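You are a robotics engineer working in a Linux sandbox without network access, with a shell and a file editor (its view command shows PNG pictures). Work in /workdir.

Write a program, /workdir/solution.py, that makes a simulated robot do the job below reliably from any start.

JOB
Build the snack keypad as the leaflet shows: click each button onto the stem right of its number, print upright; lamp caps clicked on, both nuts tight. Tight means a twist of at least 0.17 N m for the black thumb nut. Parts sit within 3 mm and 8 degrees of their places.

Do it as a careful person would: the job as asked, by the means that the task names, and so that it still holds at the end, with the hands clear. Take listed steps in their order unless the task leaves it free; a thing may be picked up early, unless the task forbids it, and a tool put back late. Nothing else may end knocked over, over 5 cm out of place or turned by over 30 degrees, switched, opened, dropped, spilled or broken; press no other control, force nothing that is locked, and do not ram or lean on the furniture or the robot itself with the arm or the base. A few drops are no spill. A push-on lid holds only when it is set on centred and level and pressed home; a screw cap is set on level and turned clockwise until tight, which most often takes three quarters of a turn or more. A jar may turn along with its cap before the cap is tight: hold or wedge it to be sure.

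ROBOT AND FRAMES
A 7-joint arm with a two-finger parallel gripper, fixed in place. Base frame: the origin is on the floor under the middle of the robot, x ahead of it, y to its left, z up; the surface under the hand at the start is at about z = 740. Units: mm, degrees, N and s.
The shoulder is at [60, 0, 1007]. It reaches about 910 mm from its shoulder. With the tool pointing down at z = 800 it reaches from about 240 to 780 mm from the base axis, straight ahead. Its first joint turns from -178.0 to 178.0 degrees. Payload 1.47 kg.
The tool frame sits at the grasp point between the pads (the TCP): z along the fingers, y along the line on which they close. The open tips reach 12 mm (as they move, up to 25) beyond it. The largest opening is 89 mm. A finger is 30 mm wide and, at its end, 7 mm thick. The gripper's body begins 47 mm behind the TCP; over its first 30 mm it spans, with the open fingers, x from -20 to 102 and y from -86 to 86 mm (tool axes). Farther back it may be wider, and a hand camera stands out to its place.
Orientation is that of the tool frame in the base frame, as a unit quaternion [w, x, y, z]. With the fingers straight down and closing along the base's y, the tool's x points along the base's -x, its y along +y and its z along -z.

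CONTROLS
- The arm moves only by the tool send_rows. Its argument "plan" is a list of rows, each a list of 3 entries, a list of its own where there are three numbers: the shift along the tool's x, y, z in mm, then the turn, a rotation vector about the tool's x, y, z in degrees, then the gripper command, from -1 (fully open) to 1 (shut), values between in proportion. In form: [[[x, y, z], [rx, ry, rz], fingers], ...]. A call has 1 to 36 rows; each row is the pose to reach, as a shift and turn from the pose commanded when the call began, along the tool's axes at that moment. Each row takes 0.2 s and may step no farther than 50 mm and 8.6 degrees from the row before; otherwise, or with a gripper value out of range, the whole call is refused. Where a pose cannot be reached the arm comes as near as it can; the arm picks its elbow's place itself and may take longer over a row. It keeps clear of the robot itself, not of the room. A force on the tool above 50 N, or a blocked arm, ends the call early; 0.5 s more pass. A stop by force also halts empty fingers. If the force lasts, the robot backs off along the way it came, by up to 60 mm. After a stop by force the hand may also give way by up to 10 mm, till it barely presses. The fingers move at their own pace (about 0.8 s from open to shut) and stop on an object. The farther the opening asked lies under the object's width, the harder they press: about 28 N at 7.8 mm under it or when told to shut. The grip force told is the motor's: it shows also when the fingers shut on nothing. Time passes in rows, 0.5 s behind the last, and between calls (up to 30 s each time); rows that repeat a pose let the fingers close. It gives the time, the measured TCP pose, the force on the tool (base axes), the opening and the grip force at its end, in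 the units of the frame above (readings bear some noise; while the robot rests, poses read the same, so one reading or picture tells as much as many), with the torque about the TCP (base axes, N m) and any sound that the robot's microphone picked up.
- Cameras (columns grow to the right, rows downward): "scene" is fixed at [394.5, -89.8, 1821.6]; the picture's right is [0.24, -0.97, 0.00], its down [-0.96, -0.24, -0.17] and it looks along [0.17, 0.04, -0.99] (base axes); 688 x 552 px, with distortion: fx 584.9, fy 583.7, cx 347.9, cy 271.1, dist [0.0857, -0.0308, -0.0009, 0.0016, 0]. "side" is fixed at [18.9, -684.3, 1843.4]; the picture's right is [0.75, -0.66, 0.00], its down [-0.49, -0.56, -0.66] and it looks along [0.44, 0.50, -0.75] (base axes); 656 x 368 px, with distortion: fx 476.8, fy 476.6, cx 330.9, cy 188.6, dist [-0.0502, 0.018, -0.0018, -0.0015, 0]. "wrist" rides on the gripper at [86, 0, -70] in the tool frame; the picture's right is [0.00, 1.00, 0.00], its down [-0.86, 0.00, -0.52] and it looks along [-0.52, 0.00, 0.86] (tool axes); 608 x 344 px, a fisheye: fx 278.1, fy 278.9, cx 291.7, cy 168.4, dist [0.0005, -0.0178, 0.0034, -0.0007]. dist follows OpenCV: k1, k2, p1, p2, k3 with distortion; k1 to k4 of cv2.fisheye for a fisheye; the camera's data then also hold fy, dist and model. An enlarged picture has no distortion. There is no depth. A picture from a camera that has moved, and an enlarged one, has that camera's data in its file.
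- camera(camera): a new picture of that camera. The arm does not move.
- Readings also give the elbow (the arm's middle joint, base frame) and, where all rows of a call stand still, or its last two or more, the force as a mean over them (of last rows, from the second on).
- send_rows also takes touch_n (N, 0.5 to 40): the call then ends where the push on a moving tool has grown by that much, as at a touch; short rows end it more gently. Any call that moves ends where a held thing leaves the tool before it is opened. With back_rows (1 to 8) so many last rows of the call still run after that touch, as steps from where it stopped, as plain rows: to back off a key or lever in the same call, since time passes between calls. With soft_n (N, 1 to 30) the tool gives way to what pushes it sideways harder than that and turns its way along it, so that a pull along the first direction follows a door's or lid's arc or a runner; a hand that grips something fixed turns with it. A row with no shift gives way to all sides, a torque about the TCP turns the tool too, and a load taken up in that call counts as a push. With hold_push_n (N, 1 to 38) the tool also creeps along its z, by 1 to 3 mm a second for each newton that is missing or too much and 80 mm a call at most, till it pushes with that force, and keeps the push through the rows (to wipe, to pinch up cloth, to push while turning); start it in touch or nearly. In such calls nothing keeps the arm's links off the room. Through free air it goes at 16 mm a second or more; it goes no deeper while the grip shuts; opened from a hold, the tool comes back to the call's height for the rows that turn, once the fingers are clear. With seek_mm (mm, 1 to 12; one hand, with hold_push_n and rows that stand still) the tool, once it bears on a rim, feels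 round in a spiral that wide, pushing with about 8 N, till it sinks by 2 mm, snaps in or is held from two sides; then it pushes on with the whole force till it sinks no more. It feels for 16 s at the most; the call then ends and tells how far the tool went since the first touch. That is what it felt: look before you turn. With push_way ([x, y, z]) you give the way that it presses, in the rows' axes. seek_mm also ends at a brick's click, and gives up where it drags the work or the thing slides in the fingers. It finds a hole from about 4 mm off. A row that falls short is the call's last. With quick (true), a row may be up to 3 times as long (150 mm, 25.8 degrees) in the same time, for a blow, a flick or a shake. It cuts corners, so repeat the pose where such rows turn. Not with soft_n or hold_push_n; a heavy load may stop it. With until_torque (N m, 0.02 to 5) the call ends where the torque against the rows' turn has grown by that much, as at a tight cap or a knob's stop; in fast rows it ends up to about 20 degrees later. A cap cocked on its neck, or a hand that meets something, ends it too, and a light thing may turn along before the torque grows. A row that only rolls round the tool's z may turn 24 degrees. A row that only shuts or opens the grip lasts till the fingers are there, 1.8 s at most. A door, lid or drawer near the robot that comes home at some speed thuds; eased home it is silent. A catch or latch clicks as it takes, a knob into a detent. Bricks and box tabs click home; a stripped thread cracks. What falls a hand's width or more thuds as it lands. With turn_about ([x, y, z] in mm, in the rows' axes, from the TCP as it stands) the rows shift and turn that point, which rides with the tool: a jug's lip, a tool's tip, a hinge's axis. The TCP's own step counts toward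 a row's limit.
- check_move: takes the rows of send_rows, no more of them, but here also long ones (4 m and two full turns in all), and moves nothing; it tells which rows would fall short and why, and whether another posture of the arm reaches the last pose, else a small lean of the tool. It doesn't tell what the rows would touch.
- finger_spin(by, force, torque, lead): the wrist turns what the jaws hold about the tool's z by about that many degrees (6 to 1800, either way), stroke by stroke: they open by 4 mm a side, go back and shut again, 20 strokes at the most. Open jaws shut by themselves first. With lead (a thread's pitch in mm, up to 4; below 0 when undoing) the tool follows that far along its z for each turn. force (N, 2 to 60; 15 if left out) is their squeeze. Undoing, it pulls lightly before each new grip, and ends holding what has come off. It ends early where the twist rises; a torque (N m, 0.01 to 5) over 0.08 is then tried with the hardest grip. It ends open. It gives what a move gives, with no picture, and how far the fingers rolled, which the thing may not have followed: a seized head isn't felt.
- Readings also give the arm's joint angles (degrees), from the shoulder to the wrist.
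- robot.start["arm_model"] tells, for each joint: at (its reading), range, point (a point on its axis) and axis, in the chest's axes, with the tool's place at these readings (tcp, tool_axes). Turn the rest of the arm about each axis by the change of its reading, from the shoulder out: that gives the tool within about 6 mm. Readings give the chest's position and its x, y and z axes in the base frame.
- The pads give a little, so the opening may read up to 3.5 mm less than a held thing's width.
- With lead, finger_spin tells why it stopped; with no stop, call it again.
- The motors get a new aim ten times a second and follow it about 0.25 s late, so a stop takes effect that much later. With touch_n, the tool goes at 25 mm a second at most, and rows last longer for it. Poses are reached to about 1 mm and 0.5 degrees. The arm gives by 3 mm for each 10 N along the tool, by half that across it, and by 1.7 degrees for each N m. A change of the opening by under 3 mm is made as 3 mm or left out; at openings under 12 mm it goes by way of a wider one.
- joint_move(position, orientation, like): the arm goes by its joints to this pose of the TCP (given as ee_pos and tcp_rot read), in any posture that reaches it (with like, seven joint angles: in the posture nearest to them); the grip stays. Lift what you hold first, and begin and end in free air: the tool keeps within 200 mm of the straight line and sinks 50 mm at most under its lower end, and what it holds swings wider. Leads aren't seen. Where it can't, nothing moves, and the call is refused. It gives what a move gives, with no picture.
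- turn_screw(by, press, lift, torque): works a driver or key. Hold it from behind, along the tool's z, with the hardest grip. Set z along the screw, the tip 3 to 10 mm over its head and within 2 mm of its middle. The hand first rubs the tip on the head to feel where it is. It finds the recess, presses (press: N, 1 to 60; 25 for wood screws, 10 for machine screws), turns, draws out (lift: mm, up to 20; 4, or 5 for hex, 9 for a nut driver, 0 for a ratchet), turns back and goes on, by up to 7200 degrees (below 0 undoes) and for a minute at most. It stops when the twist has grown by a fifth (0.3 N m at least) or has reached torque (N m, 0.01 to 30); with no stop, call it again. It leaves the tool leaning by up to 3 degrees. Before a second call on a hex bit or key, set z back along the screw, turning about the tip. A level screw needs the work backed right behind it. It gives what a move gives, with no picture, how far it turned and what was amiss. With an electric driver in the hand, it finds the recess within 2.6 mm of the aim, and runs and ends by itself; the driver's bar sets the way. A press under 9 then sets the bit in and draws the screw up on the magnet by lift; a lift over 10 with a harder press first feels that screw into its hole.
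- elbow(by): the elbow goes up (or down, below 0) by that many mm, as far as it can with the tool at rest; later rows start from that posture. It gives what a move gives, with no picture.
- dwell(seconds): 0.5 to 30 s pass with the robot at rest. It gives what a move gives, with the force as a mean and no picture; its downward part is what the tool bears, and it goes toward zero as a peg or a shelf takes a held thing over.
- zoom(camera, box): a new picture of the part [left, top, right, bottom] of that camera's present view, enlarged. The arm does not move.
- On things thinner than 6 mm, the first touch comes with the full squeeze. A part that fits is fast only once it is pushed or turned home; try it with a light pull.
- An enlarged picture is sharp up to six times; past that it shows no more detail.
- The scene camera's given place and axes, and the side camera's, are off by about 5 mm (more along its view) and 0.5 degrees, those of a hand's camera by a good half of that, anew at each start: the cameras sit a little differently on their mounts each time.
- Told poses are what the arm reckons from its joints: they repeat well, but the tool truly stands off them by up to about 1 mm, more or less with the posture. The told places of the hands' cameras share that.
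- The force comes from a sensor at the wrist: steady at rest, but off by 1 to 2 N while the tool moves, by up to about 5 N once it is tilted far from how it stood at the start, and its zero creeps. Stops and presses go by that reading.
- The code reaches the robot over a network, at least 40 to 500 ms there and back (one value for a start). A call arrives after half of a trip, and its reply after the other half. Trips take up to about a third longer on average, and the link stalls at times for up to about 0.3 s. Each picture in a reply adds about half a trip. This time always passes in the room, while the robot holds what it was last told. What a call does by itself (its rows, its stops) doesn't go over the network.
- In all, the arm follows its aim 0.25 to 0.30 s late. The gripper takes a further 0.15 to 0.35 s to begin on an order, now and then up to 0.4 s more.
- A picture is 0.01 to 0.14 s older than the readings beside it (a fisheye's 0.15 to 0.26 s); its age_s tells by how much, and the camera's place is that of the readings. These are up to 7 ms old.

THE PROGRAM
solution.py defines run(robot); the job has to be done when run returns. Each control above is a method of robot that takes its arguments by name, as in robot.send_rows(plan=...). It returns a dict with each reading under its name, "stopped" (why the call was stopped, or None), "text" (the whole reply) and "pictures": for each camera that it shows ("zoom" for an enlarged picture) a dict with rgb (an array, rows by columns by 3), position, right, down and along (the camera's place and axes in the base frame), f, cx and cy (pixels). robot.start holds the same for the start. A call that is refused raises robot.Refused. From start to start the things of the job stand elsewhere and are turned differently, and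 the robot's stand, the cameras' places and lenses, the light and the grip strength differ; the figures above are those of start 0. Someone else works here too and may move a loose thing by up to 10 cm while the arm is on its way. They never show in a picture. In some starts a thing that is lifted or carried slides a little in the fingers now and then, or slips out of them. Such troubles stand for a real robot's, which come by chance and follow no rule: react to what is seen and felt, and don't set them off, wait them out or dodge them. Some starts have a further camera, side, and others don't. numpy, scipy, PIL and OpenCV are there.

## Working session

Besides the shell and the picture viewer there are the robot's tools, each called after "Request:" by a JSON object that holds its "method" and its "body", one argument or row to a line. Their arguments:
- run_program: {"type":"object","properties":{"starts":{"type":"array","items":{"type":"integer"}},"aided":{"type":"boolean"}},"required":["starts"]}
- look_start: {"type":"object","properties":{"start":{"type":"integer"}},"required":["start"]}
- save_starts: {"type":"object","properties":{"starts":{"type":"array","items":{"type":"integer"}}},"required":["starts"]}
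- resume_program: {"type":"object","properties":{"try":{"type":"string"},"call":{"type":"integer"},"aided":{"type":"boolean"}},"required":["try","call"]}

Start 0 reads:
time: 0.0
ee_pos: [435.5, 308.9, 995.1]
tcp_rot: [0.0, 0.001, 1.0, 0.0]
contact_force: [0.0, 0.0, 0.0]
wrist_torque: [0.0, 0.0, 0.0]
grip_width: 88.8
grip_force: 0.2
joint angles: [34.1, 2.2, 5.4, 109.8, -0.2, 68.0, -140.3]
elbow: [109.9, 40.0, 1298.1]
chest position: [-0.0, -0.1, 1006.9]
chest axes: [[1.0, 0.0, 0.0], [0.0, 1.0, 0.0], [0.0, 0.0, 1.0]]
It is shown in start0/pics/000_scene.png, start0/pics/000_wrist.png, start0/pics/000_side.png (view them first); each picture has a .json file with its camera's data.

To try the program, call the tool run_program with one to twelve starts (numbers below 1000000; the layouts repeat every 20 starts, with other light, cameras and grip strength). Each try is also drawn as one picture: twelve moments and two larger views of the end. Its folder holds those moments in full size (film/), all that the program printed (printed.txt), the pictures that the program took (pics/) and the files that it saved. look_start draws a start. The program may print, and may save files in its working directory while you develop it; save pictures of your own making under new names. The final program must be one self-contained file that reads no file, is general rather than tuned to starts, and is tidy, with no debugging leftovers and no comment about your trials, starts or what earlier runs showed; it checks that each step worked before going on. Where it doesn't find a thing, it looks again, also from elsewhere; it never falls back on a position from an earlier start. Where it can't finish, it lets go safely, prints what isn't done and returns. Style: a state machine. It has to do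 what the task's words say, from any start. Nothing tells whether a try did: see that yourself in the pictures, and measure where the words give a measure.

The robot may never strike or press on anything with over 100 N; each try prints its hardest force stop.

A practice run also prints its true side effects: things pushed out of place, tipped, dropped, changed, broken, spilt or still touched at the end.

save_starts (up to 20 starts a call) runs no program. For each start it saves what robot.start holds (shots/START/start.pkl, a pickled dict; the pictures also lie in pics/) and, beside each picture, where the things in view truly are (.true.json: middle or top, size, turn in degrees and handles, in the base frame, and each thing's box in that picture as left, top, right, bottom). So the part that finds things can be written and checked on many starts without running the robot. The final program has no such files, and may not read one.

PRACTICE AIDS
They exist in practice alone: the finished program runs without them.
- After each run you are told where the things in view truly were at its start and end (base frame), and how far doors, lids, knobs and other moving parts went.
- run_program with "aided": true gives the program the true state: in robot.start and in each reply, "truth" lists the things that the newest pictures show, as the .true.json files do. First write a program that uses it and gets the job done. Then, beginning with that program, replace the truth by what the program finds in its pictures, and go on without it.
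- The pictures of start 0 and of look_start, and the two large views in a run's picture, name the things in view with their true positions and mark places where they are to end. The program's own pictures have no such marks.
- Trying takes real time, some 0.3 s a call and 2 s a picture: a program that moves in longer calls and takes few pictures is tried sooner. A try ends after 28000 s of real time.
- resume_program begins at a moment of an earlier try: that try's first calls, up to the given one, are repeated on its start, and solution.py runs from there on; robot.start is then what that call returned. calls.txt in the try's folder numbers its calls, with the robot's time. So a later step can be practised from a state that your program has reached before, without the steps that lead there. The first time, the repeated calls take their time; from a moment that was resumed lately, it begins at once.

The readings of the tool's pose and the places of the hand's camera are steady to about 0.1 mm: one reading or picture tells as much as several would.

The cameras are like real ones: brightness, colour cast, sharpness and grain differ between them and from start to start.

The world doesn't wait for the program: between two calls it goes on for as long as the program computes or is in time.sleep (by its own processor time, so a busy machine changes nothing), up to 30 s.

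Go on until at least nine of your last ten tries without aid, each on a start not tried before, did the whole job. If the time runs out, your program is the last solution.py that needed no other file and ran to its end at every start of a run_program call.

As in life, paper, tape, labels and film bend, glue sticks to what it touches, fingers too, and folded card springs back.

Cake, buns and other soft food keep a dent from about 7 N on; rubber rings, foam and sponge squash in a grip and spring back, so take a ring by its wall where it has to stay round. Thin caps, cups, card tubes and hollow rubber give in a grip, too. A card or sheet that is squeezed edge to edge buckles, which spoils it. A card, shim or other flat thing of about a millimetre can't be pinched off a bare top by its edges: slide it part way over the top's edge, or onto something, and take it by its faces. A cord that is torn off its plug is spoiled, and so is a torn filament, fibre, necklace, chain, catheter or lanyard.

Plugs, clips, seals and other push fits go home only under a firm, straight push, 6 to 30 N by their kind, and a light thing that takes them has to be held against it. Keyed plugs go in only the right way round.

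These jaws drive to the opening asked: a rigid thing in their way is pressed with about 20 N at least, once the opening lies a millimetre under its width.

```bash
cd /workdir; ls -laR . | head -50; cat start0/pics/*.json; nproc; free -g; python3 -c "import cv2, numpy, scipy; print(cv2.__version__, numpy.__version__, scipy.__version__)"; python3 --version
```

```text
.:
total 16
drwxr-xr-x  4 agent agent 4096 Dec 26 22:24 .
drwxr-xr-x 22 root  root  4096 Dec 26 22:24 ..
drwxr-xr-x  2 agent agent 4096 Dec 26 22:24 pics
drwxr-xr-x  3 agent agent 4096 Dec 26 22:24 start0

./pics:
total 8
drwxr-xr-x 2 agent agent 4096 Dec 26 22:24 .
drwxr-xr-x 4 agent agent 4096 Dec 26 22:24 ..

./start0:
total 12
drwxr-xr-x 3 agent agent 4096 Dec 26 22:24 .
drwxr-xr-x 4 agent agent 4096 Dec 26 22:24 ..
drwxr-xr-x 2 agent agent 4096 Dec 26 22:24 pics

./start0/pics:
total 1236
drwxr-xr-x 2 agent agent   4096 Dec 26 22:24 .
drwxr-xr-x 3 agent agent   4096 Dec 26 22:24 ..
-rw-r--r-- 1 agent agent    275 Jan  1  1970 000_scene.json
-rw-r--r-- 1 agent agent 548482 Jan  1  1970 000_scene.png
-rw-r--r-- 1 agent agent    275 Jan  1  1970 000_side.json
-rw-r--r-- 1 agent agent 368012 Jan  1  1970 000_side.png
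-rw-r--r-- 1 agent agent    269 Jan  1  1970 000_wrist.json
-rw-r--r-- 1 agent agent 325324 Jan  1  1970 000_wrist.png
{"position": [394.5, -89.8, 1821.6], "right": [0.2422, -0.9702, 0.0], "down": [-0.9558, -0.2386, -0.1719], "along": [0.1668, 0.0416, -0.9851], "f": 584.9, "cx": 347.9, "cy": 271.1, "fy": 583.7, "dist": [0.0857, -0.0308, -0.0009, 0.0016, 0], "model": "radial", "age_s": 0.112}{"position": [18.9, -684.3, 1843.4], "right": [0.7529, -0.6582, 0.0], "down": [-0.4932, -0.5641, -0.6622], "along": [0.4359, 0.4986, -0.7493], "f": 476.8, "cx": 330.9, "cy": 188.6, "fy": 476.6, "dist": [-0.0502, 0.018, -0.0018, -0.0015, 0], "model": "radial", "age_s": 0.107}{"position": [348.7, 309.4, 1065.0], "right": [0.0022, 1.0, 0.0002], "down": [0.856, -0.0019, 0.5171], "along": [0.5171, -0.0009, -0.856], "f": 278.1, "cx": 291.7, "cy": 168.4, "fy": 278.9, "dist": [0.0005, -0.0178, 0.0034, -0.0007], "model": "fisheye", "age_s": 0.207}2
               total        used        free      shared  buff/cache   available
Mem:               3           0           3           0           0           3
Swap:              0           0           0
4.12.0 2.3.5 1.16.1
Python 3.13.15
```

View /workdir/start0/pics/000_scene.png

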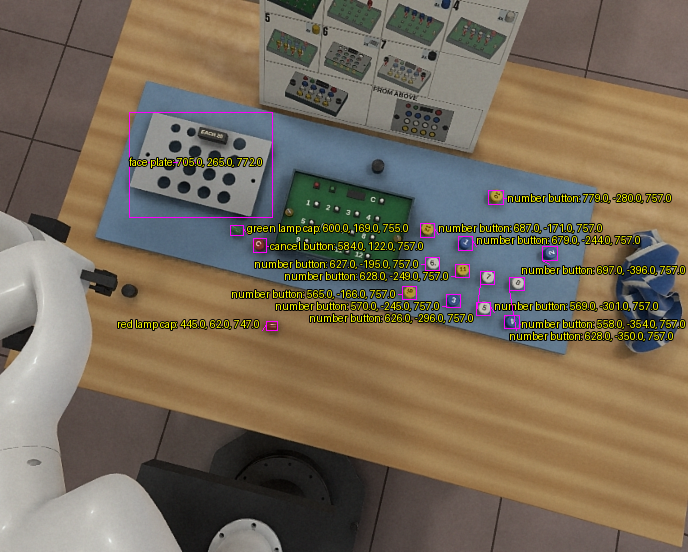

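View /workdir/start0/pics/000_wrist.png

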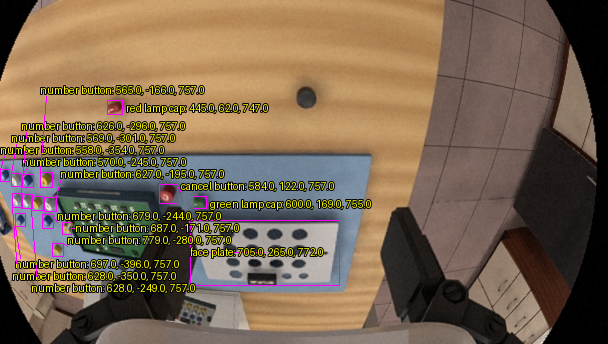

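View /workdir/start0/pics/000_side.png

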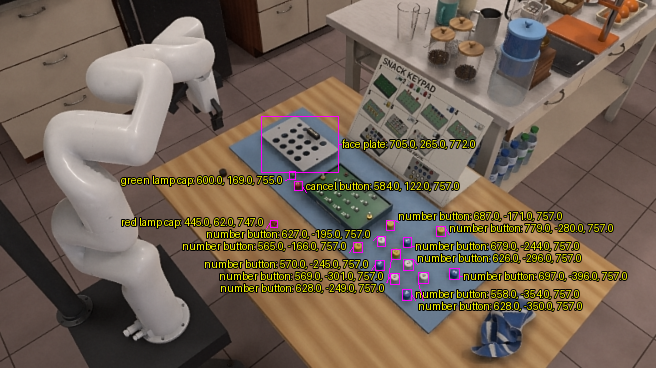

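Request:
{"method": "save_starts", "body": {
  "starts": [0,1,2,3,4,5,6,7,8,9,10,11,12,13,14,15,16,17,18,19]
}}

```text
shots/0: start.pkl, pics/000_scene.true.json, pics/000_wrist.true.json, pics/000_side.true.json
shots/1: start.pkl, pics/000_scene.true.json, pics/000_wrist.true.json, pics/000_side.true.json
shots/2: start.pkl, pics/000_scene.true.json, pics/000_wrist.true.json, pics/000_side.true.json
shots/3: start.pkl, pics/000_scene.true.json, pics/000_wrist.true.json, pics/000_side.true.json
shots/4: start.pkl, pics/000_scene.true.json, pics/000_wrist.true.json, pics/000_side.true.json
shots/5: start.pkl, pics/000_scene.true.json, pics/000_wrist.true.json, pics/000_side.true.json
shots/6: start.pkl, pics/000_scene.true.json, pics/000_wrist.true.json, pics/000_side.true.json
shots/7: start.pkl, pics/000_scene.true.json, pics/000_wrist.true.json, pics/000_side.true.json
shots/8: start.pkl, pics/000_scene.true.json, pics/000_wrist.true.json, pics/000_side.true.json
shots/9: start.pkl, pics/000_scene.true.json, pics/000_wrist.true.json, pics/000_side.true.json
shots/10: start.pkl, pics/000_scene.true.json, pics/000_wrist.true.json, pics/000_side.true.json
shots/11: start.pkl, pics/000_scene.true.json, pics/000_wrist.true.json, pics/000_side.true.json
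shots/12: start.pkl, pics/000_scene.true.json, pics/000_wrist.true.json, pics/000_side.true.json
shots/13: start.pkl, pics/000_scene.true.json, pics/000_wrist.true.json, pics/000_side.true.json
shots/14: start.pkl, pics/000_scene.true.json, pics/000_wrist.true.json, pics/000_side.true.json
shots/15: start.pkl, pics/000_scene.true.json, pics/000_wrist.true.json, pics/000_side.true.json
shots/16: start.pkl, pics/000_scene.true.json, pics/000_wrist.true.json, pics/000_side.true.json
shots/17: start.pkl, pics/000_scene.true.json, pics/000_wrist.true.json, pics/000_side.true.json
shots/18: start.pkl, pics/000_scene.true.json, pics/000_wrist.true.json, pics/000_side.true.json
shots/19: start.pkl, pics/000_scene.true.json, pics/000_wrist.true.json, pics/000_side.true.json
```

```bash
cd /workdir; ls shots/0 shots/0/pics; python3 -c "
import json,pickle
for c in ['scene','wrist','side']:
    d=json.load(open(f'shots/0/pics/000_{c}.true.json'))
    print(c, type(d))
    for t in (d if isinstance(d,list) else d.items()): print(t)
s=pickle.load(open('shots/0/start.pkl','rb'))
for k,v in s.items():
    if k!='pictures': print(k,':',v)
print({k:{a:(b if a!='rgb' else b.shape) for a,b in v.items()} for k,v in s['pictures'].items()})
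"
```

```text
shots/0:
pics
start.pkl

shots/0/pics:
000_scene.json
000_scene.png
000_scene.true.json
000_side.json
000_side.png
000_side.true.json
000_wrist.json
000_wrist.png
000_wrist.true.json
scene <class 'dict'>
('time_s', 0.0)
('things', [{'name': 'face plate', 'centre': [705.0, 265.0, 772.0], 'size': [230.0, 150.0, 20.0], 'yaw': -90.0, 'tilt': 0, 'foot_top_z': [762.0, 782.0], 'box': [129, 112, 272, 217]}, {'name': 'number button', 'centre': [679.0, -244.0, 757.0], 'size': [22.0, 22.0, 19.0], 'yaw': -115.0, 'tilt': 0, 'foot_top_z': [748.0, 767.0], 'box': [458, 236, 472, 250]}, {'name': 'number button', 'centre': [697.0, -396.0, 757.0], 'size': [22.0, 22.0, 19.0], 'yaw': 30.0, 'tilt': 0, 'foot_top_z': [748.0, 767.0], 'box': [542, 246, 557, 260]}, {'name': 'number button', 'centre': [570.0, -245.0, 757.0], 'size': [22.0, 22.0, 19.0], 'yaw': -93.0, 'tilt': 0, 'foot_top_z': [748.0, 767.0], 'box': [446, 294, 460, 307]}, {'name': 'number button', 'centre': [558.0, -354.0, 757.0], 'size': [22.0, 22.0, 19.0], 'yaw': 104.0, 'tilt': 0, 'foot_top_z': [748.0, 767.0], 'box': [504, 315, 519, 328]}, {'name': 'number button', 'centre': [569.0, -301.0, 757.0], 'size': [22.0, 22.0, 19.0], 'yaw': -99.0, 'tilt': 0, 'foot_top_z': [748.0, 767.0], 'box': [476, 302, 490, 315]}, {'name': 'number button', 'centre': [627.0, -195.0, 757.0], 'size': [22.0, 22.0, 19.0], 'yaw': -75.0, 'tilt': 0, 'foot_top_z': [748.0, 767.0], 'box': [425, 257, 439, 270]}, {'name': 'number button', 'centre': [626.0, -296.0, 757.0], 'size': [22.0, 22.0, 19.0], 'yaw': -99.0, 'tilt': 0, 'foot_top_z': [748.0, 767.0], 'box': [480, 271, 494, 284]}, {'name': 'number button', 'centre': [628.0, -350.0, 757.0], 'size': [22.0, 22.0, 19.0], 'yaw': -108.0, 'tilt': 0, 'foot_top_z': [748.0, 767.0], 'box': [509, 277, 524, 290]},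 {'name': 'number button', 'centre': [565.0, -166.0, 757.0], 'size': [22.0, 22.0, 19.0], 'yaw': 176.0, 'tilt': 0, 'foot_top_z': [748.0, 767.0], 'box': [402, 286, 416, 299]}, {'name': 'number button', 'centre': [779.0, -280.0, 757.0], 'size': [22.0, 22.0, 19.0], 'yaw': 161.0, 'tilt': 0, 'foot_top_z': [748.0, 767.0], 'box': [488, 190, 503, 204]}, {'name': 'number button', 'centre': [628.0, -249.0, 757.0], 'size': [22.0, 22.0, 19.0], 'yaw': -75.0, 'tilt': 0, 'foot_top_z': [748.0, 767.0], 'box': [455, 264, 469, 277]}, {'name': 'number button', 'centre': [687.0, -171.0, 757.0], 'size': [22.0, 22.0, 19.0], 'yaw': 170.0, 'tilt': 0, 'foot_top_z': [748.0, 767.0], 'box': [420, 223, 434, 237]}, {'name': 'cancel button', 'centre': [584.0, 122.0, 757.0], 'size': [22.0, 22.0, 19.0], 'yaw': -117.0, 'tilt': 0, 'foot_top_z': [748.0, 767.0], 'box': [253, 238, 266, 252]}, {'name': 'red lamp cap', 'centre': [445.0, 62.0, 747.0], 'size': [15.0, 15.0, 20.0], 'yaw': 100.0, 'tilt': 90, 'foot_top_z': [740.0, 755.0], 'box': [266, 321, 277, 330]}, {'name': 'green lamp cap', 'centre': [600.0, 169.0, 755.0], 'size': [15.0, 15.0, 20.0], 'yaw': -106.0, 'tilt': 90, 'foot_top_z': [748.0, 763.0], 'box': [230, 225, 243, 235]}])
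wrist <class 'dict'>
('time_s', 0.0)
('things', [{'name': 'face plate', 'centre': [705.0, 265.0, 772.0], 'size': [230.0, 150.0, 20.0], 'yaw': -90.0, 'tilt': 0, 'foot_top_z': [762.0, 782.0], 'box': [190, 220, 339, 285]}, {'name': 'number button', 'centre': [679.0, -244.0, 757.0], 'size': [22.0, 22.0, 19.0], 'yaw': -115.0, 'tilt': 0, 'foot_top_z': [748.0, 767.0], 'box': [42, 214, 53, 228]}, {'name': 'number button', 'centre': [697.0, -396.0, 757.0], 'size': [22.0, 22.0, 19.0], 'yaw': 30.0, 'tilt': 0, 'foot_top_z': [748.0, 767.0], 'box': [15, 213, 25, 226]}, {'name': 'number button', 'centre': [570.0, -245.0, 757.0], 'size': [22.0, 22.0, 19.0], 'yaw': -93.0, 'tilt': 0, 'foot_top_z': [748.0, 767.0], 'box': [22, 174, 33, 187]}, {'name': 'number button', 'centre': [558.0, -354.0, 757.0], 'size': [22.0, 22.0, 19.0], 'yaw': 104.0, 'tilt': 0, 'foot_top_z': [748.0, 767.0], 'box': [0, 169, 9, 181]}, {'name': 'number button', 'centre': [569.0, -301.0, 757.0], 'size': [22.0, 22.0, 19.0], 'yaw': -99.0, 'tilt': 0, 'foot_top_z': [748.0, 767.0], 'box': [11, 173, 21, 186]}, {'name': 'number button', 'centre': [627.0, -195.0, 757.0], 'size': [22.0, 22.0, 19.0], 'yaw': -75.0, 'tilt': 0, 'foot_top_z': [748.0, 767.0], 'box': [44, 197, 56, 211]}, {'name': 'number button', 'centre': [626.0, -296.0, 757.0], 'size': [22.0, 22.0, 19.0], 'yaw': -99.0, 'tilt': 0, 'foot_top_z': [748.0, 767.0], 'box': [21, 194, 32, 208]}, {'name': 'number button', 'centre': [628.0, -350.0, 757.0], 'size': [22.0, 22.0, 19.0], 'yaw': -108.0, 'tilt': 0, 'foot_top_z': [748.0, 767.0], 'box': [12, 193, 22, 207]}, {'name': 'number button', 'centre': [565.0, -166.0, 757.0], 'size': [22.0, 22.0, 19.0], 'yaw': 176.0, 'tilt': 0, 'foot_top_z': [748.0, 767.0], 'box': [40, 172, 52, 187]}, {'name': 'number button', 'centre': [779.0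, -280.0, 757.0], 'size': [22.0, 22.0, 19.0], 'yaw': 161.0, 'tilt': 0, 'foot_top_z': [748.0, 767.0], 'box': [52, 243, 63, 256]}, {'name': 'number button', 'centre': [628.0, -249.0, 757.0], 'size': [22.0, 22.0, 19.0], 'yaw': -75.0, 'tilt': 0, 'foot_top_z': [748.0, 767.0], 'box': [31, 196, 43, 210]}, {'name': 'number button', 'centre': [687.0, -171.0, 757.0], 'size': [22.0, 22.0, 19.0], 'yaw': 170.0, 'tilt': 0, 'foot_top_z': [748.0, 767.0], 'box': [62, 222, 71, 234]}, {'name': 'cancel button', 'centre': [584.0, 122.0, 757.0], 'size': [22.0, 22.0, 19.0], 'yaw': -117.0, 'tilt': 0, 'foot_top_z': [748.0, 767.0], 'box': [159, 184, 177, 203]}, {'name': 'red lamp cap', 'centre': [445.0, 62.0, 747.0], 'size': [15.0, 15.0, 20.0], 'yaw': 100.0, 'tilt': 90, 'foot_top_z': [740.0, 755.0], 'box': [107, 100, 122, 114]}, {'name': 'green lamp cap', 'centre': [600.0, 169.0, 755.0], 'size': [15.0, 15.0, 20.0], 'yaw': -106.0, 'tilt': 90, 'foot_top_z': [748.0, 763.0], 'box': [193, 196, 206, 208]}])
side <class 'dict'>
('time_s', 0.0)
('things', [{'name': 'face plate', 'centre': [705.0, 265.0, 772.0], 'size': [230.0, 150.0, 20.0], 'yaw': -90.0, 'tilt': 0, 'foot_top_z': [762.0, 782.0], 'box': [261, 116, 338, 172]}, {'name': 'number button', 'centre': [679.0, -244.0, 757.0], 'size': [22.0, 22.0, 19.0], 'yaw': -115.0, 'tilt': 0, 'foot_top_z': [748.0, 767.0], 'box': [403, 237, 411, 247]}, {'name': 'number button', 'centre': [697.0, -396.0, 757.0], 'size': [22.0, 22.0, 19.0], 'yaw': 30.0, 'tilt': 0, 'foot_top_z': [748.0, 767.0], 'box': [449, 268, 459, 279]}, {'name': 'number button', 'centre': [570.0, -245.0, 757.0], 'size': [22.0, 22.0, 19.0], 'yaw': -93.0, 'tilt': 0, 'foot_top_z': [748.0, 767.0], 'box': [375, 260, 384, 270]}, {'name': 'number button', 'centre': [558.0, -354.0, 757.0], 'size': [22.0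, 22.0, 19.0], 'yaw': 104.0, 'tilt': 0, 'foot_top_z': [748.0, 767.0], 'box': [402, 289, 411, 300]}, {'name': 'number button', 'centre': [569.0, -301.0, 757.0], 'size': [22.0, 22.0, 19.0], 'yaw': -99.0, 'tilt': 0, 'foot_top_z': [748.0, 767.0], 'box': [390, 273, 399, 284]}, {'name': 'number button', 'centre': [627.0, -195.0, 757.0], 'size': [22.0, 22.0, 19.0], 'yaw': -75.0, 'tilt': 0, 'foot_top_z': [748.0, 767.0], 'box': [377, 236, 385, 246]}, {'name': 'number button', 'centre': [626.0, -296.0, 757.0], 'size': [22.0, 22.0, 19.0], 'yaw': -99.0, 'tilt': 0, 'foot_top_z': [748.0, 767.0], 'box': [403, 259, 413, 270]}, {'name': 'number button', 'centre': [628.0, -350.0, 757.0], 'size': [22.0, 22.0, 19.0], 'yaw': -108.0, 'tilt': 0, 'foot_top_z': [748.0, 767.0], 'box': [418, 272, 428, 283]}, {'name': 'number button', 'centre': [565.0, -166.0, 757.0], 'size': [22.0, 22.0, 19.0], 'yaw': 176.0, 'tilt': 0, 'foot_top_z': [748.0, 767.0], 'box': [353, 242, 362, 252]}, {'name': 'number button', 'centre': [779.0, -280.0, 757.0], 'size': [22.0, 22.0, 19.0], 'yaw': 161.0, 'tilt': 0, 'foot_top_z': [748.0, 767.0], 'box': [436, 226, 445, 236]}, {'name': 'number button', 'centre': [628.0, -249.0, 757.0], 'size': [22.0, 22.0, 19.0], 'yaw': -75.0, 'tilt': 0, 'foot_top_z': [748.0, 767.0], 'box': [391, 249, 400, 259]}, {'name': 'number button', 'centre': [687.0, -171.0, 757.0], 'size': [22.0, 22.0, 19.0], 'yaw': 170.0, 'tilt': 0, 'foot_top_z': [748.0, 767.0], 'box': [386, 220, 394, 230]}, {'name': 'cancel button', 'centre': [584.0, 122.0, 757.0], 'size': [22.0, 22.0, 19.0], 'yaw': -117.0, 'tilt': 0, 'foot_top_z': [748.0, 767.0], 'box': [294, 181, 302, 190]}, {'name': 'red lamp cap', 'centre': [445.0, 62.0, 747.0], 'size': [15.0, 15.0, 20.0], 'yaw': 100.0, 'tilt': 90, 'foot_top_z': [740.0, 755.0], 'box':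 [270, 220, 277, 227]}, {'name': 'green lamp cap', 'centre': [600.0, 169.0, 755.0], 'size': [15.0, 15.0, 20.0], 'yaw': -106.0, 'tilt': 90, 'foot_top_z': [748.0, 763.0], 'box': [289, 171, 295, 179]}])
stopped : None
text : time: 0.0
ee_pos: [435.5, 308.9, 995.1]
tcp_rot: [0.0, 0.001, 1.0, 0.0]
contact_force: [0.0, 0.0, 0.0]
wrist_torque: [0.0, 0.0, 0.0]
grip_width: 88.8
grip_force: 0.2
joint angles: [34.1, 2.2, 5.4, 109.8, -0.2, 68.0, -140.3]
elbow: [109.9, 40.0, 1298.1]
chest position: [-0.0, -0.1, 1006.9]
chest axes: [[1.0, 0.0, 0.0], [0.0, 1.0, 0.0], [0.0, 0.0, 1.0]]
time : 0.0
ee_pos : [435.5, 308.9, 995.1]
tcp_rot : [0.0, 0.001, 1.0, 0.0]
contact_force : [0.0, 0.0, 0.0]
wrist_torque : [0.0, 0.0, 0.0]
grip_width : 88.8
grip_force : 0.2
joint angles : [34.1, 2.2, 5.4, 109.8, -0.2, 68.0, -140.3]
elbow : [109.9, 40.0, 1298.1]
chest position : [-0.0, -0.1, 1006.9]
chest axes : [[1.0, 0.0, 0.0], [0.0, 1.0, 0.0], [0.0, 0.0, 1.0]]
arm_model : {'at': [34.12, 2.15, 5.42, 109.82, -0.25, 67.99, -140.31], 'range': [[-175.0, 175.0], [-116.0, 118.0], [-175.0, 175.0], [-3.0, 181.0], [-175.0, 175.0], [-95.0, 178.0], [-175.0, 175.0]], 'point': [[60.0, 0.0, 0.0], [60.0, 0.0, 0.0], [69.1, 6.2, 292.8], [109.6, 39.6, 290.8], [376.8, 260.4, 234.6], [376.8, 260.4, 234.6], [435.4, 308.8, 137.7]], 'axis': [[0.0, 0.0, 1.0], [-0.5609, 0.8279, 0.0], [0.0311, 0.0211, 0.9993], [-0.6365, 0.7712, 0.0035], [0.7144, 0.5914, -0.374], [-0.6378, 0.7702, -0.0005], [0.0009, 0.0001, -1.0]], 'slides': [False, False, False, False, False, False, False], 'tcp': [435.5, 308.9, -12.1], 'tool_axes': [[-1.0, 0.0012, -0.0009], [0.0012, 1.0, 0.0001], [0.0009, 0.0001, -1.0]]}
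{'scene': {'position': array([ 394.5,  -89.8, 1821.6]), 'right': array([ 0.2422, -0.9702,  0.    ]), 'down': array([-0.9558, -0.2386, -0.1719]), 'along': array([ 0.1668,  0.0416, -0.9851]), 'f': 584.9, 'cx': 347.9, 'cy': 271.1, 'fy': 583.7, 'dist': array([ 0.0857, -0.0308, -0.0009,  0.0016,  0.    ]), 'model': 'radial', 'age_s': 0.112, 'rgb': (552, 688, 3)}, 'wrist': {'position': array([ 348.7,  309.4, 1065. ]), 'right': array([2.2e-03, 1.0e+00, 2.0e-04]), 'down': array([ 0.856 , -0.0019,  0.5171]), 'along': array([ 0.5171, -0.0009, -0.856 ]), 'f': 278.1, 'cx': 291.7, 'cy': 168.4, 'fy': 278.9, 'dist': array([ 0.0005, -0.0178,  0.0034, -0.0007]), 'model': 'fisheye', 'age_s': 0.207, 'rgb': (344, 608, 3)}, 'side': {'position': array([  18.9, -684.3, 1843.4]), 'right': array([ 0.7529, -0.6582,  0.    ]), 'down': array([-0.4932, -0.5641, -0.6622]), 'along': array([ 0.4359,  0.4986, -0.7493]), 'f': 476.8, 'cx': 330.9, 'cy': 188.6, 'fy': 476.6, 'dist': array([-0.0502,  0.018 , -0.0018, -0.0015,  0.    ]), 'model': 'radial', 'age_s': 0.107, 'rgb': (368, 656, 3)}}
```

```bash
cd /workdir; mkdir -p tmp; python3 -c "
import cv2,numpy as np
for k in range(0,20,4):
    ims=[cv2.imread(f'shots/{i}/pics/000_scene.png') for i in range(k,k+4)]
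    print([im.shape for im in ims])
    ims=[cv2.resize(im,(688,552)) for im in ims]
    for i,im in enumerate(ims): cv2.putText(im,str(k+i),(10,30),0,1,(0,0,255),2)
    cv2.imwrite(f'tmp/m{k}.png',np.vstack([np.hstack(ims[:2]),np.hstack(ims[2:])]))
"
python3 -c "
import pickle,json
for i in range(20):
    s=pickle.load(open(f'shots/{i}/start.pkl','rb'))
    p=s['pictures']
    print(i,s['ee_pos'],s['tcp_rot'],s['chest position'],s['joint angles'],list(p), p['scene']['position'],p['scene']['along'],p['scene']['f'],p['wrist']['f'],p['wrist']['rgb'].shape)
"
```

```text
[(552, 688, 3), (552, 688, 3), (552, 688, 3), (552, 688, 3)]
[(552, 688, 3), (552, 688, 3), (552, 688, 3), (552, 688, 3)]
[(552, 688, 3), (552, 688, 3), (552, 688, 3), (552, 688, 3)]
[(552, 688, 3), (552, 688, 3), (552, 688, 3), (552, 688, 3)]
[(552, 688, 3), (552, 688, 3), (552, 688, 3), (552, 688, 3)]
0 [435.5, 308.9, 995.1] [0.0, 0.001, 1.0, 0.0] [-0.0, -0.1, 1006.9] [34.1, 2.2, 5.4, 109.8, -0.2, 68.0, -140.3] ['scene', 'wrist', 'side'] [ 394.5  -89.8 1821.6] [ 0.1668  0.0416 -0.9851] 584.9 278.1 (344, 608, 3)
1 [300.5, 297.1, 995.5] [0.0, 0.0, 1.0, 0.0] [-0.2, -0.0, 1007.1] [50.5, -17.8, 0.5, 130.3, 0.2, 67.5, -129.1] ['scene', 'wrist', 'side'] [ 442.9  201.1 1812.2] [ 0.1746 -0.2034 -0.9634] 620.8 278.1 (344, 608, 3)
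2 [391.5, 5.5, 1082.9] [0.0, 0.0, 1.0, 0.0] [0.0, -0.1, 1006.9] [55.3, -39.3, -37.3, 123.4, -22.5, 89.6, -155.1] ['scene', 'wrist', 'side'] [ 374.2  177.6 1807. ] [ 0.2064 -0.1649 -0.9645] 676.2 278.1 (344, 608, 3)
3 [398.4, -318.1, 1050.9] [0.0, 0.0, 1.0, 0.0] [-0.1, -0.1, 1007.0] [-29.8, -3.0, -13.1, 106.4, -0.7, 76.5, 137.3] ['scene', 'wrist', 'side'] [ 355.8   23.  1812.9] [ 0.2399 -0.1525 -0.9587] 716.3 278.1 (344, 608, 3)
4 [461.3, 29.9, 1000.2] [-0.001, 0.0, 1.0, -0.001] [0.0, -0.1, 1006.7] [53.1, -19.8, -43.4, 125.6, -14.4, 69.8, -163.4] ['scene', 'wrist', 'side'] [ 328.4  -74.3 1802.5] [ 0.2533 -0.0375 -0.9667] 633.8 278.1 (344, 608, 3)
5 [334.2, -372.4, 1052.7] [0.0, 0.0, 1.0, 0.0] [-0.0, 0.1, 1007.1] [-52.4, -3.4, -1.2, 106.6, -0.1, 76.8, 126.4] ['scene', 'wrist', 'side'] [ 144.4  -73.6 1825.7] [ 0.3231 -0.0386 -0.9456] 622.4 278.1 (344, 608, 3)
6 [467.9, 257.2, 994.3] [0.0, 0.0, 1.0, -0.001] [-0.0, -0.0, 1007.2] [23.3, 1.5, 9.1, 110.7, -0.3, 67.8, -147.5] ['scene', 'wrist', 'side'] [ 174.8  307.3 2114.7] [ 0.286  -0.2353 -0.9289] 739.4 278.1 (344, 608, 3)
7 [433.5, -311.9, 1040.6] [0.0, -0.002, 1.0, 0.0] [0.0, 0.1, 1006.9] [-36.9, 1.4, -3.0, 103.2, 0.0, 75.4, 139.8] ['scene', 'wrist', 'side'] [ 204.8  113.7 1836.7] [ 0.3341 -0.1943 -0.9223] 664.7 278.1 (344, 608, 3)
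8 [373.4, 118.0, 1078.4] [0.0, 0.0, 1.0, 0.001] [-0.0, 0.1, 1007.0] [69.7, -36.5, -34.9, 124.1, -19.9, 87.3, -138.6] ['scene', 'wrist', 'side'] [ 341.7  311.  1817.8] [ 0.2347 -0.2354 -0.9431] 623.8 278.1 (344, 608, 3)
9 [359.1, -327.8, 1022.1] [0.0, 0.0, 1.0, 0.0] [0.0, -0.1, 1007.0] [-46.5, -6.6, -1.1, 115.1, -0.1, 71.6, 132.5] ['scene', 'wrist', 'side'] [ 257.5  131.  1807.5] [ 0.2765 -0.2085 -0.9381] 642.9 278.1 (344, 608, 3)
10 [374.7, 272.1, 1089.8] [0.0, 0.0, 1.0, 0.0] [0.1, -0.1, 1006.9] [44.1, -12.1, -2.9, 109.5, -0.6, 82.5, -138.6] ['scene', 'wrist', 'side'] [ 371.3   18.4 1851.1] [ 0.12   -0.1399 -0.9829] 595.9 278.1 (344, 608, 3)
11 [450.7, -185.4, 1045.1] [0.0, 0.0, 1.0, 0.0] [0.2, 0.0, 1007.1] [-44.9, -9.6, 17.9, 113.9, 3.0, 75.2, 152.0] ['scene', 'wrist', 'side'] [ 404.1  118.4 1837.5] [ 0.2022 -0.1407 -0.9692] 654.7 278.1 (344, 608, 3)
12 [450.1, 110.1, 996.8] [0.001, 0.002, 1.0, 0.0] [0.1, -0.1, 1006.9] [58.4, -17.5, -38.4, 125.8, -11.6, 68.4, -154.2] ['scene', 'wrist', 'side'] [ 304.   106.3 1778.7] [ 0.2211 -0.2049 -0.9535] 597.1 278.1 (344, 608, 3)
13 [438.1, -179.4, 1039.1] [-0.001, -0.001, 1.0, 0.0] [0.1, 0.0, 1007.1] [-46.8, -12.5, 19.3, 117.4, 4.2, 74.4, 150.9] ['scene', 'wrist', 'side'] [ 380.4   83.1 1817.3] [ 0.2516 -0.0621 -0.9658] 676.5 278.1 (344, 608, 3)
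14 [448.1, 114.8, 1012.2] [0.002, 0.001, 1.0, -0.002] [-0.1, 0.0, 1007.1] [59.9, -18.4, -38.3, 123.9, -12.2, 71.0, -152.9] ['scene', 'wrist', 'side'] [ 143.9  -32.3 2111.4] [ 0.3065  0.0314 -0.9514] 739.4 278.1 (344, 608, 3)
15 [369.2, 137.1, 1100.0] [0.001, 0.0, 1.0, 0.0] [-0.1, 0.0, 1007.0] [63.6, -31.7, -28.4, 120.1, -14.5, 88.5, -140.7] ['scene', 'wrist', 'side'] [ 130.1 -177.5 2093.7] [ 0.2731  0.1479 -0.9506] 739.4 278.1 (344, 608, 3)
16 [463.5, -74.7, 1037.1] [0.0, 0.0, 1.0, 0.0] [-0.0, -0.1, 1006.9] [-45.7, -15.8, 31.1, 119.2, 8.4, 74.6, 162.2] ['scene', 'wrist', 'side'] [ 330.5  -39.9 1791.3] [ 0.2848  0.0045 -0.9586] 640.2 278.1 (344, 608, 3)
17 [384.9, -73.6, 1053.7] [0.0, 0.0, 1.0, 0.0] [0.1, 0.0, 1006.9] [-34.1, -30.1, 16.5, 129.3, 8.3, 79.8, 158.7] ['scene', 'wrist', 'side'] [  23.6   16.5 2124.5] [ 0.4025 -0.14   -0.9047] 739.4 278.1 (344, 608, 3)
18 [447.4, 117.9, 994.3] [0.0, 0.0, 1.0, 0.0] [0.0, 0.0, 1007.1] [84.8, -28.3, -58.1, 125.2, -25.0, 72.3, -141.9] ['scene', 'wrist', 'side'] [ 445.3  126.2 2205.6] [ 0.0463 -0.097  -0.9942] 728.5 278.1 (344, 608, 3)
19 [466.6, 82.5, 1047.3] [0.0, 0.0, 1.0, 0.0] [-0.1, -0.0, 1006.7] [90.5, -34.6, -61.2, 115.2, -30.0, 84.1, -142.4] ['scene', 'wrist', 'side'] [ 275.   292.8 2138.7] [ 0.2463 -0.208  -0.9466] 739.4 278.1 (344, 608, 3)
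```

View /workdir/tmp/m0.png

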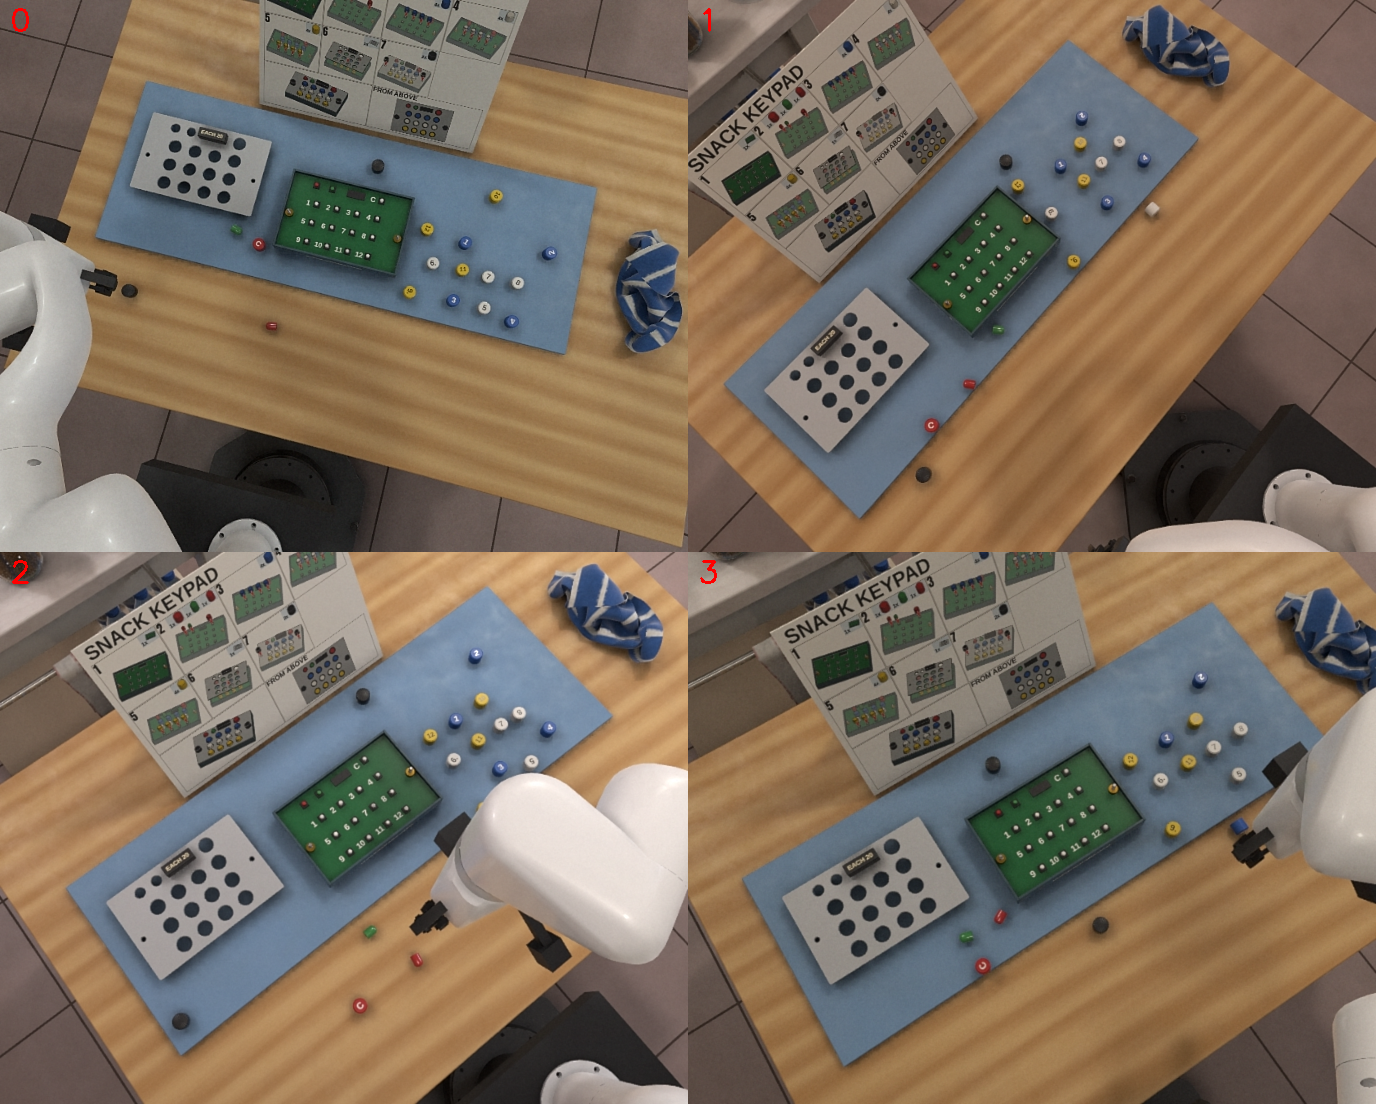

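View /workdir/tmp/m4.png

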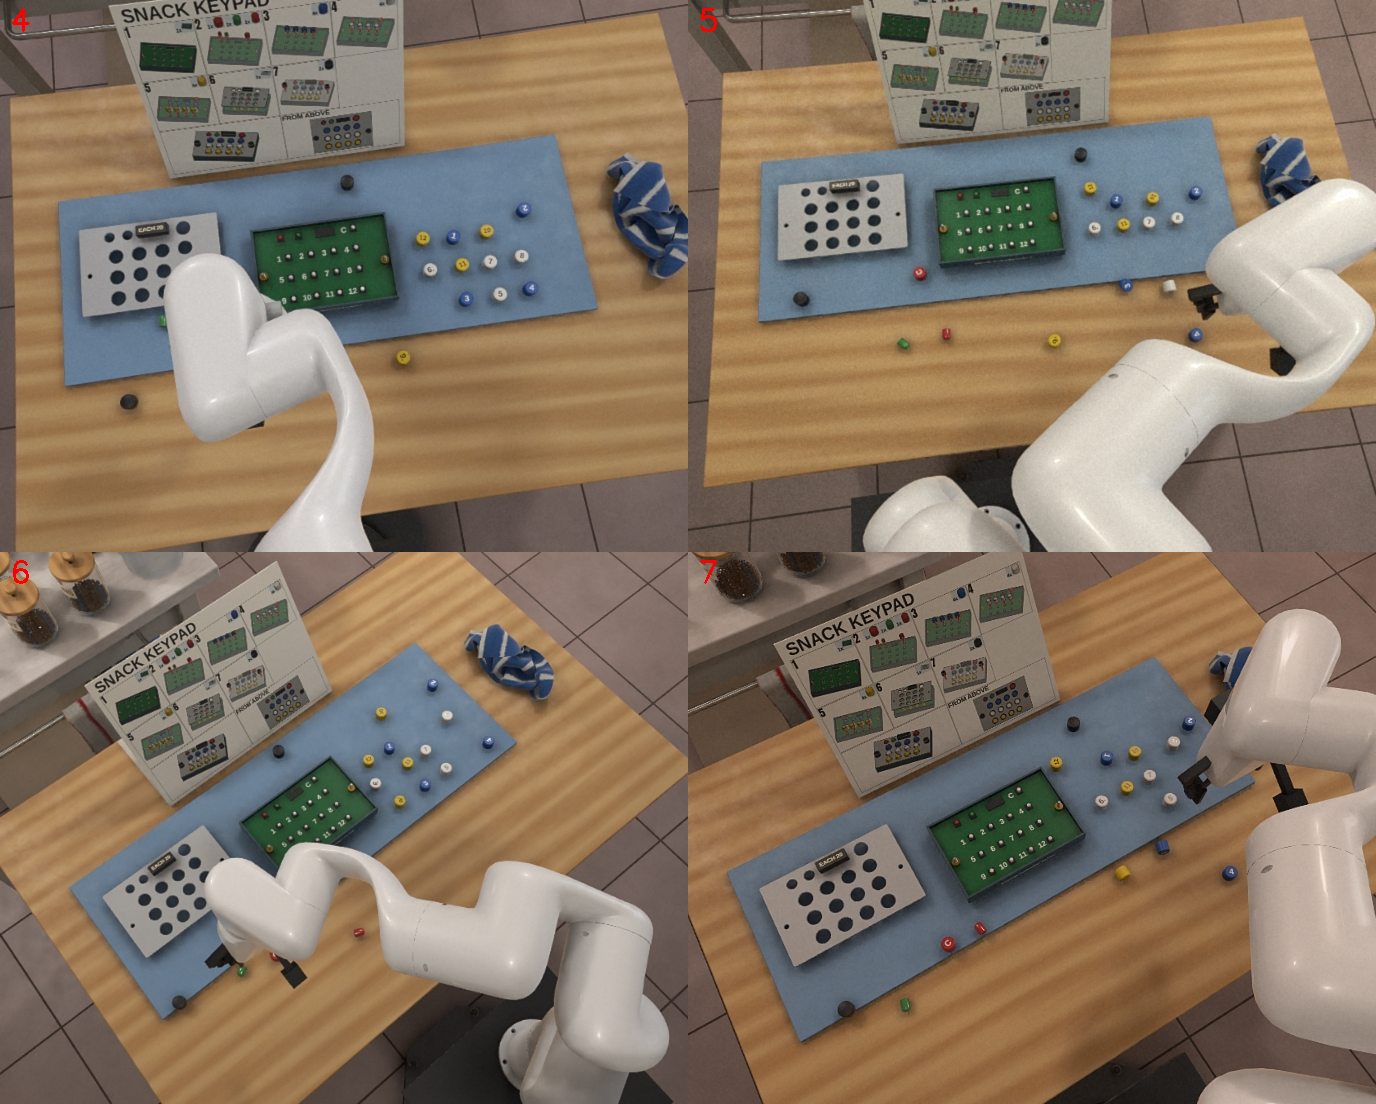

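```bash
cd /workdir; python3 -c "
import pickle,json
for i in range(20):
    allt={}
    for c in ['scene','wrist','side']:
        d=json.load(open(f'shots/{i}/pics/000_{c}.true.json'))
        for t in d['things']:
            allt[(t['name'],tuple(t['centre']))]=t
    print('==',i,len(allt))
    nb=0
    for k,t in allt.items():
        if t['name']=='number button' and t['tilt']==0: nb+=1; continue
        print('   ',t['name'],t['centre'],t['yaw'],t['tilt'],t['foot_top_z'], {a:b for a,b in t.items() if a not in ('name','centre','yaw','tilt','foot_top_z','box','size')})
    print('    upright number',nb)
"
```

```text
== 0 16
    face plate [705.0, 265.0, 772.0] -90.0 0 [762.0, 782.0] {}
    cancel button [584.0, 122.0, 757.0] -117.0 0 [748.0, 767.0] {}
    red lamp cap [445.0, 62.0, 747.0] 100.0 90 [740.0, 755.0] {}
    green lamp cap [600.0, 169.0, 755.0] -106.0 90 [748.0, 763.0] {}
    upright number 12
== 1 16
    face plate [755.0, 315.0, 772.0] -90.0 0 [762.0, 782.0] {}
    number button [551.0, -241.0, 751.0] 85.0 90 [738.0, 764.0] {}
    cancel button [587.0, 293.0, 757.0] -125.0 0 [748.0, 767.0] {}
    red lamp cap [587.0, 205.0, 755.0] 32.0 90 [748.0, 763.0] {}
    green lamp cap [611.0, 105.0, 755.0] -145.0 90 [748.0, 763.0] {}
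    upright number 11
== 2 16
    face plate [655.0, 265.0, 772.0] -90.0 0 [762.0, 782.0] {}
    cancel button [367.0, 169.0, 749.0] -80.0 0 [740.0, 759.0] {}
    red lamp cap [365.0, 58.0, 747.0] 169.0 90 [740.0, 755.0] {}
    green lamp cap [444.0, 86.0, 747.0] -89.0 90 [740.0, 755.0] {}
    upright number 12
== 3 16
    face plate [655.0, 115.0, 772.0] -90.0 0 [762.0, 782.0] {}
    number button [453.0, -405.0, 751.0] 88.0 90 [736.0, 766.0] {}
    cancel button [485.0, 36.0, 757.0] 10.0 0 [748.0, 767.0] {}
    red lamp cap [532.0, -22.0, 755.0] 121.0 90 [748.0, 763.0] {}
    green lamp cap [535.0, 35.0, 755.0] 74.0 90 [748.0, 763.0] {}
    upright number 11
== 4 16
    face plate [655.0, 215.0, 772.0] -90.0 0 [762.0, 782.0] {}
    cancel button [454.0, 93.0, 751.0] -92.0 90 [738.0, 764.0] {}
    red lamp cap [553.0, 173.0, 755.0] 143.0 90 [748.0, 763.0] {}
    green lamp cap [557.0, 205.0, 755.0] -5.0 90 [748.0, 763.0] {}
    upright number 12
== 5 16
    face plate [655.0, 215.0, 772.0] -90.0 0 [762.0, 782.0] {}
    number button [464.0, -286.0, 753.0] 23.0 26 [738.0, 768.0] {}
    number button [452.0, -363.0, 751.0] -86.0 90 [735.0, 767.0] {}
    cancel button [528.0, 82.0, 757.0] 28.0 0 [748.0, 767.0] {}
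    red lamp cap [412.0, 44.0, 747.0] 178.0 90 [740.0, 755.0] {}
    green lamp cap [404.0, 119.0, 747.0] -136.0 90 [740.0, 755.0] {}
    upright number 10
== 6 16
    face plate [705.0, 315.0, 772.0] -90.0 0 [762.0, 782.0] {}
    cancel button [488.0, 244.0, 749.0] 162.0 0 [740.0, 759.0] {}
    red lamp cap [423.0, 97.0, 747.0] -114.0 90 [740.0, 755.0] {}
    green lamp cap [504.0, 311.0, 747.0] 121.0 90 [740.0, 755.0] {}
    upright number 12
== 7 16
    face plate [655.0, 215.0, 772.0] -90.0 0 [762.0, 782.0] {}
    number button [454.0, -292.0, 751.0] 72.0 90 [738.0, 764.0] {}
    number button [449.0, -206.0, 751.0] -91.0 90 [738.0, 764.0] {}
    cancel button [490.0, 106.0, 757.0] -68.0 0 [748.0, 767.0] {}
    red lamp cap [488.0, 49.0, 755.0] 9.0 90 [748.0, 763.0] {}
    green lamp cap [441.0, 209.0, 747.0] 166.0 90 [740.0, 755.0] {}
    upright number 10
== 8 16
    face plate [655.0, 365.0, 772.0] -90.0 0 [762.0, 782.0] {}
    cancel button [544.0, 235.0, 757.0] 157.0 0 [748.0, 767.0] {}
    red lamp cap [458.0, 165.0, 747.0] -169.0 90 [739.0, 756.0] {}
    green lamp cap [555.0, 364.0, 755.0] 32.0 90 [748.0, 763.0] {}
    upright number 12
== 9 16
    face plate [655.0, 215.0, 772.0] -90.0 0 [762.0, 782.0] {}
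    cancel button [525.0, 100.0, 757.0] -99.0 0 [748.0, 767.0] {}
    red lamp cap [367.0, 144.0, 747.0] -159.0 90 [740.0, 755.0] {}
    green lamp cap [414.0, 229.0, 747.0] -143.0 90 [740.0, 755.0] {}
    upright number 12
== 10 16
    face plate [655.0, 215.0, 772.0] -90.0 0 [762.0, 782.0] {}
    cancel button [525.0, 100.0, 757.0] -99.0 0 [748.0, 767.0] {}
    red lamp cap [494.0, 208.0, 755.0] -106.0 90 [748.0, 763.0] {}
    green lamp cap [482.0, 71.0, 755.0] -15.0 90 [748.0, 763.0] {}
    upright number 12
== 11 16
    face plate [705.0, 265.0, 772.0] -90.0 0 [762.0, 782.0] {}
    cancel button [436.0, 147.0, 749.0] 62.0 0 [740.0, 759.0] {}
    red lamp cap [586.0, 127.0, 755.0] -104.0 90 [748.0, 763.0] {}
    green lamp cap [544.0, 108.0, 755.0] -152.0 90 [748.0, 763.0] {}
    upright number 12
== 12 16
    face plate [655.0, 215.0, 772.0] -90.0 0 [762.0, 782.0] {}
    cancel button [510.0, 76.0, 757.0] 58.0 0 [748.0, 767.0] {}
    red lamp cap [403.0, -22.0, 747.0] -39.0 90 [740.0, 755.0] {}
    green lamp cap [434.0, 154.0, 747.0] 23.0 90 [740.0, 755.0] {}
    upright number 12
== 13 16
    face plate [705.0, 315.0, 772.0] -90.0 0 [762.0, 782.0] {}
    cancel button [547.0, 294.0, 757.0] 131.0 0 [748.0, 767.0] {}
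    red lamp cap [580.0, 186.0, 755.0] -163.0 90 [748.0, 763.0] {}
    green lamp cap [386.0, 143.0, 747.0] 2.0 90 [740.0, 755.0] {}
    upright number 12
== 14 16
    face plate [655.0, 315.0, 772.0] -90.0 0 [762.0, 782.0] {}
    cancel button [504.0, 233.0, 757.0] -38.0 0 [748.0, 767.0] {}
    red lamp cap [496.0, 310.0, 755.0] -69.0 90 [748.0, 763.0] {}
    green lamp cap [444.0, 216.0, 747.0] 123.0 90 [740.0, 755.0] {}
    upright number 12
== 15 16
    face plate [655.0, 315.0, 772.0] -90.0 0 [762.0, 782.0] {}
    cancel button [481.0, 277.0, 757.0] -59.0 0 [748.0, 767.0] {}
    red lamp cap [444.0, 103.0, 747.0] 52.0 90 [740.0, 755.0] {}
    green lamp cap [420.0, 175.0, 747.0] 137.0 90 [737.0, 758.0] {}
    upright number 12
== 16 16
    face plate [705.0, 265.0, 772.0] -90.0 0 [762.0, 782.0] {}
    cancel button [552.0, 156.0, 757.0] 144.0 0 [748.0, 767.0] {}
    red lamp cap [509.0, 129.0, 747.0] 177.0 90 [740.0, 755.0] {}
    green lamp cap [599.0, 239.0, 755.0] 122.0 90 [748.0, 763.0] {}
    upright number 12
== 17 16
    face plate [705.0, 165.0, 772.0] -90.0 0 [762.0, 782.0] {}
    cancel button [571.0, 144.0, 757.0] -17.0 0 [748.0, 767.0] {}
    red lamp cap [597.0, 42.0, 755.0] -59.0 90 [748.0, 763.0] {}
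    green lamp cap [405.0, 33.0, 747.0] 108.0 90 [740.0, 755.0] {}
    upright number 12
== 18 16
    face plate [655.0, 315.0, 772.0] -90.0 0 [762.0, 782.0] {}
    cancel button [476.0, 213.0, 757.0] 123.0 0 [748.0, 767.0] {}
    red lamp cap [345.0, 191.0, 747.0] -27.0 90 [740.0, 755.0] {}
    green lamp cap [436.0, 296.0, 747.0] -103.0 90 [739.0, 756.0] {}
    upright number 12
== 19 16
    face plate [705.0, 315.0, 772.0] -90.0 0 [762.0, 782.0] {}
    cancel button [553.0, 151.0, 757.0] 112.0 0 [748.0, 767.0] {}
    red lamp cap [418.0, 272.0, 747.0] -50.0 90 [740.0, 755.0] {}
    green lamp cap [560.0, 90.0, 755.0] 168.0 90 [748.0, 763.0] {}
    upright number 12
```

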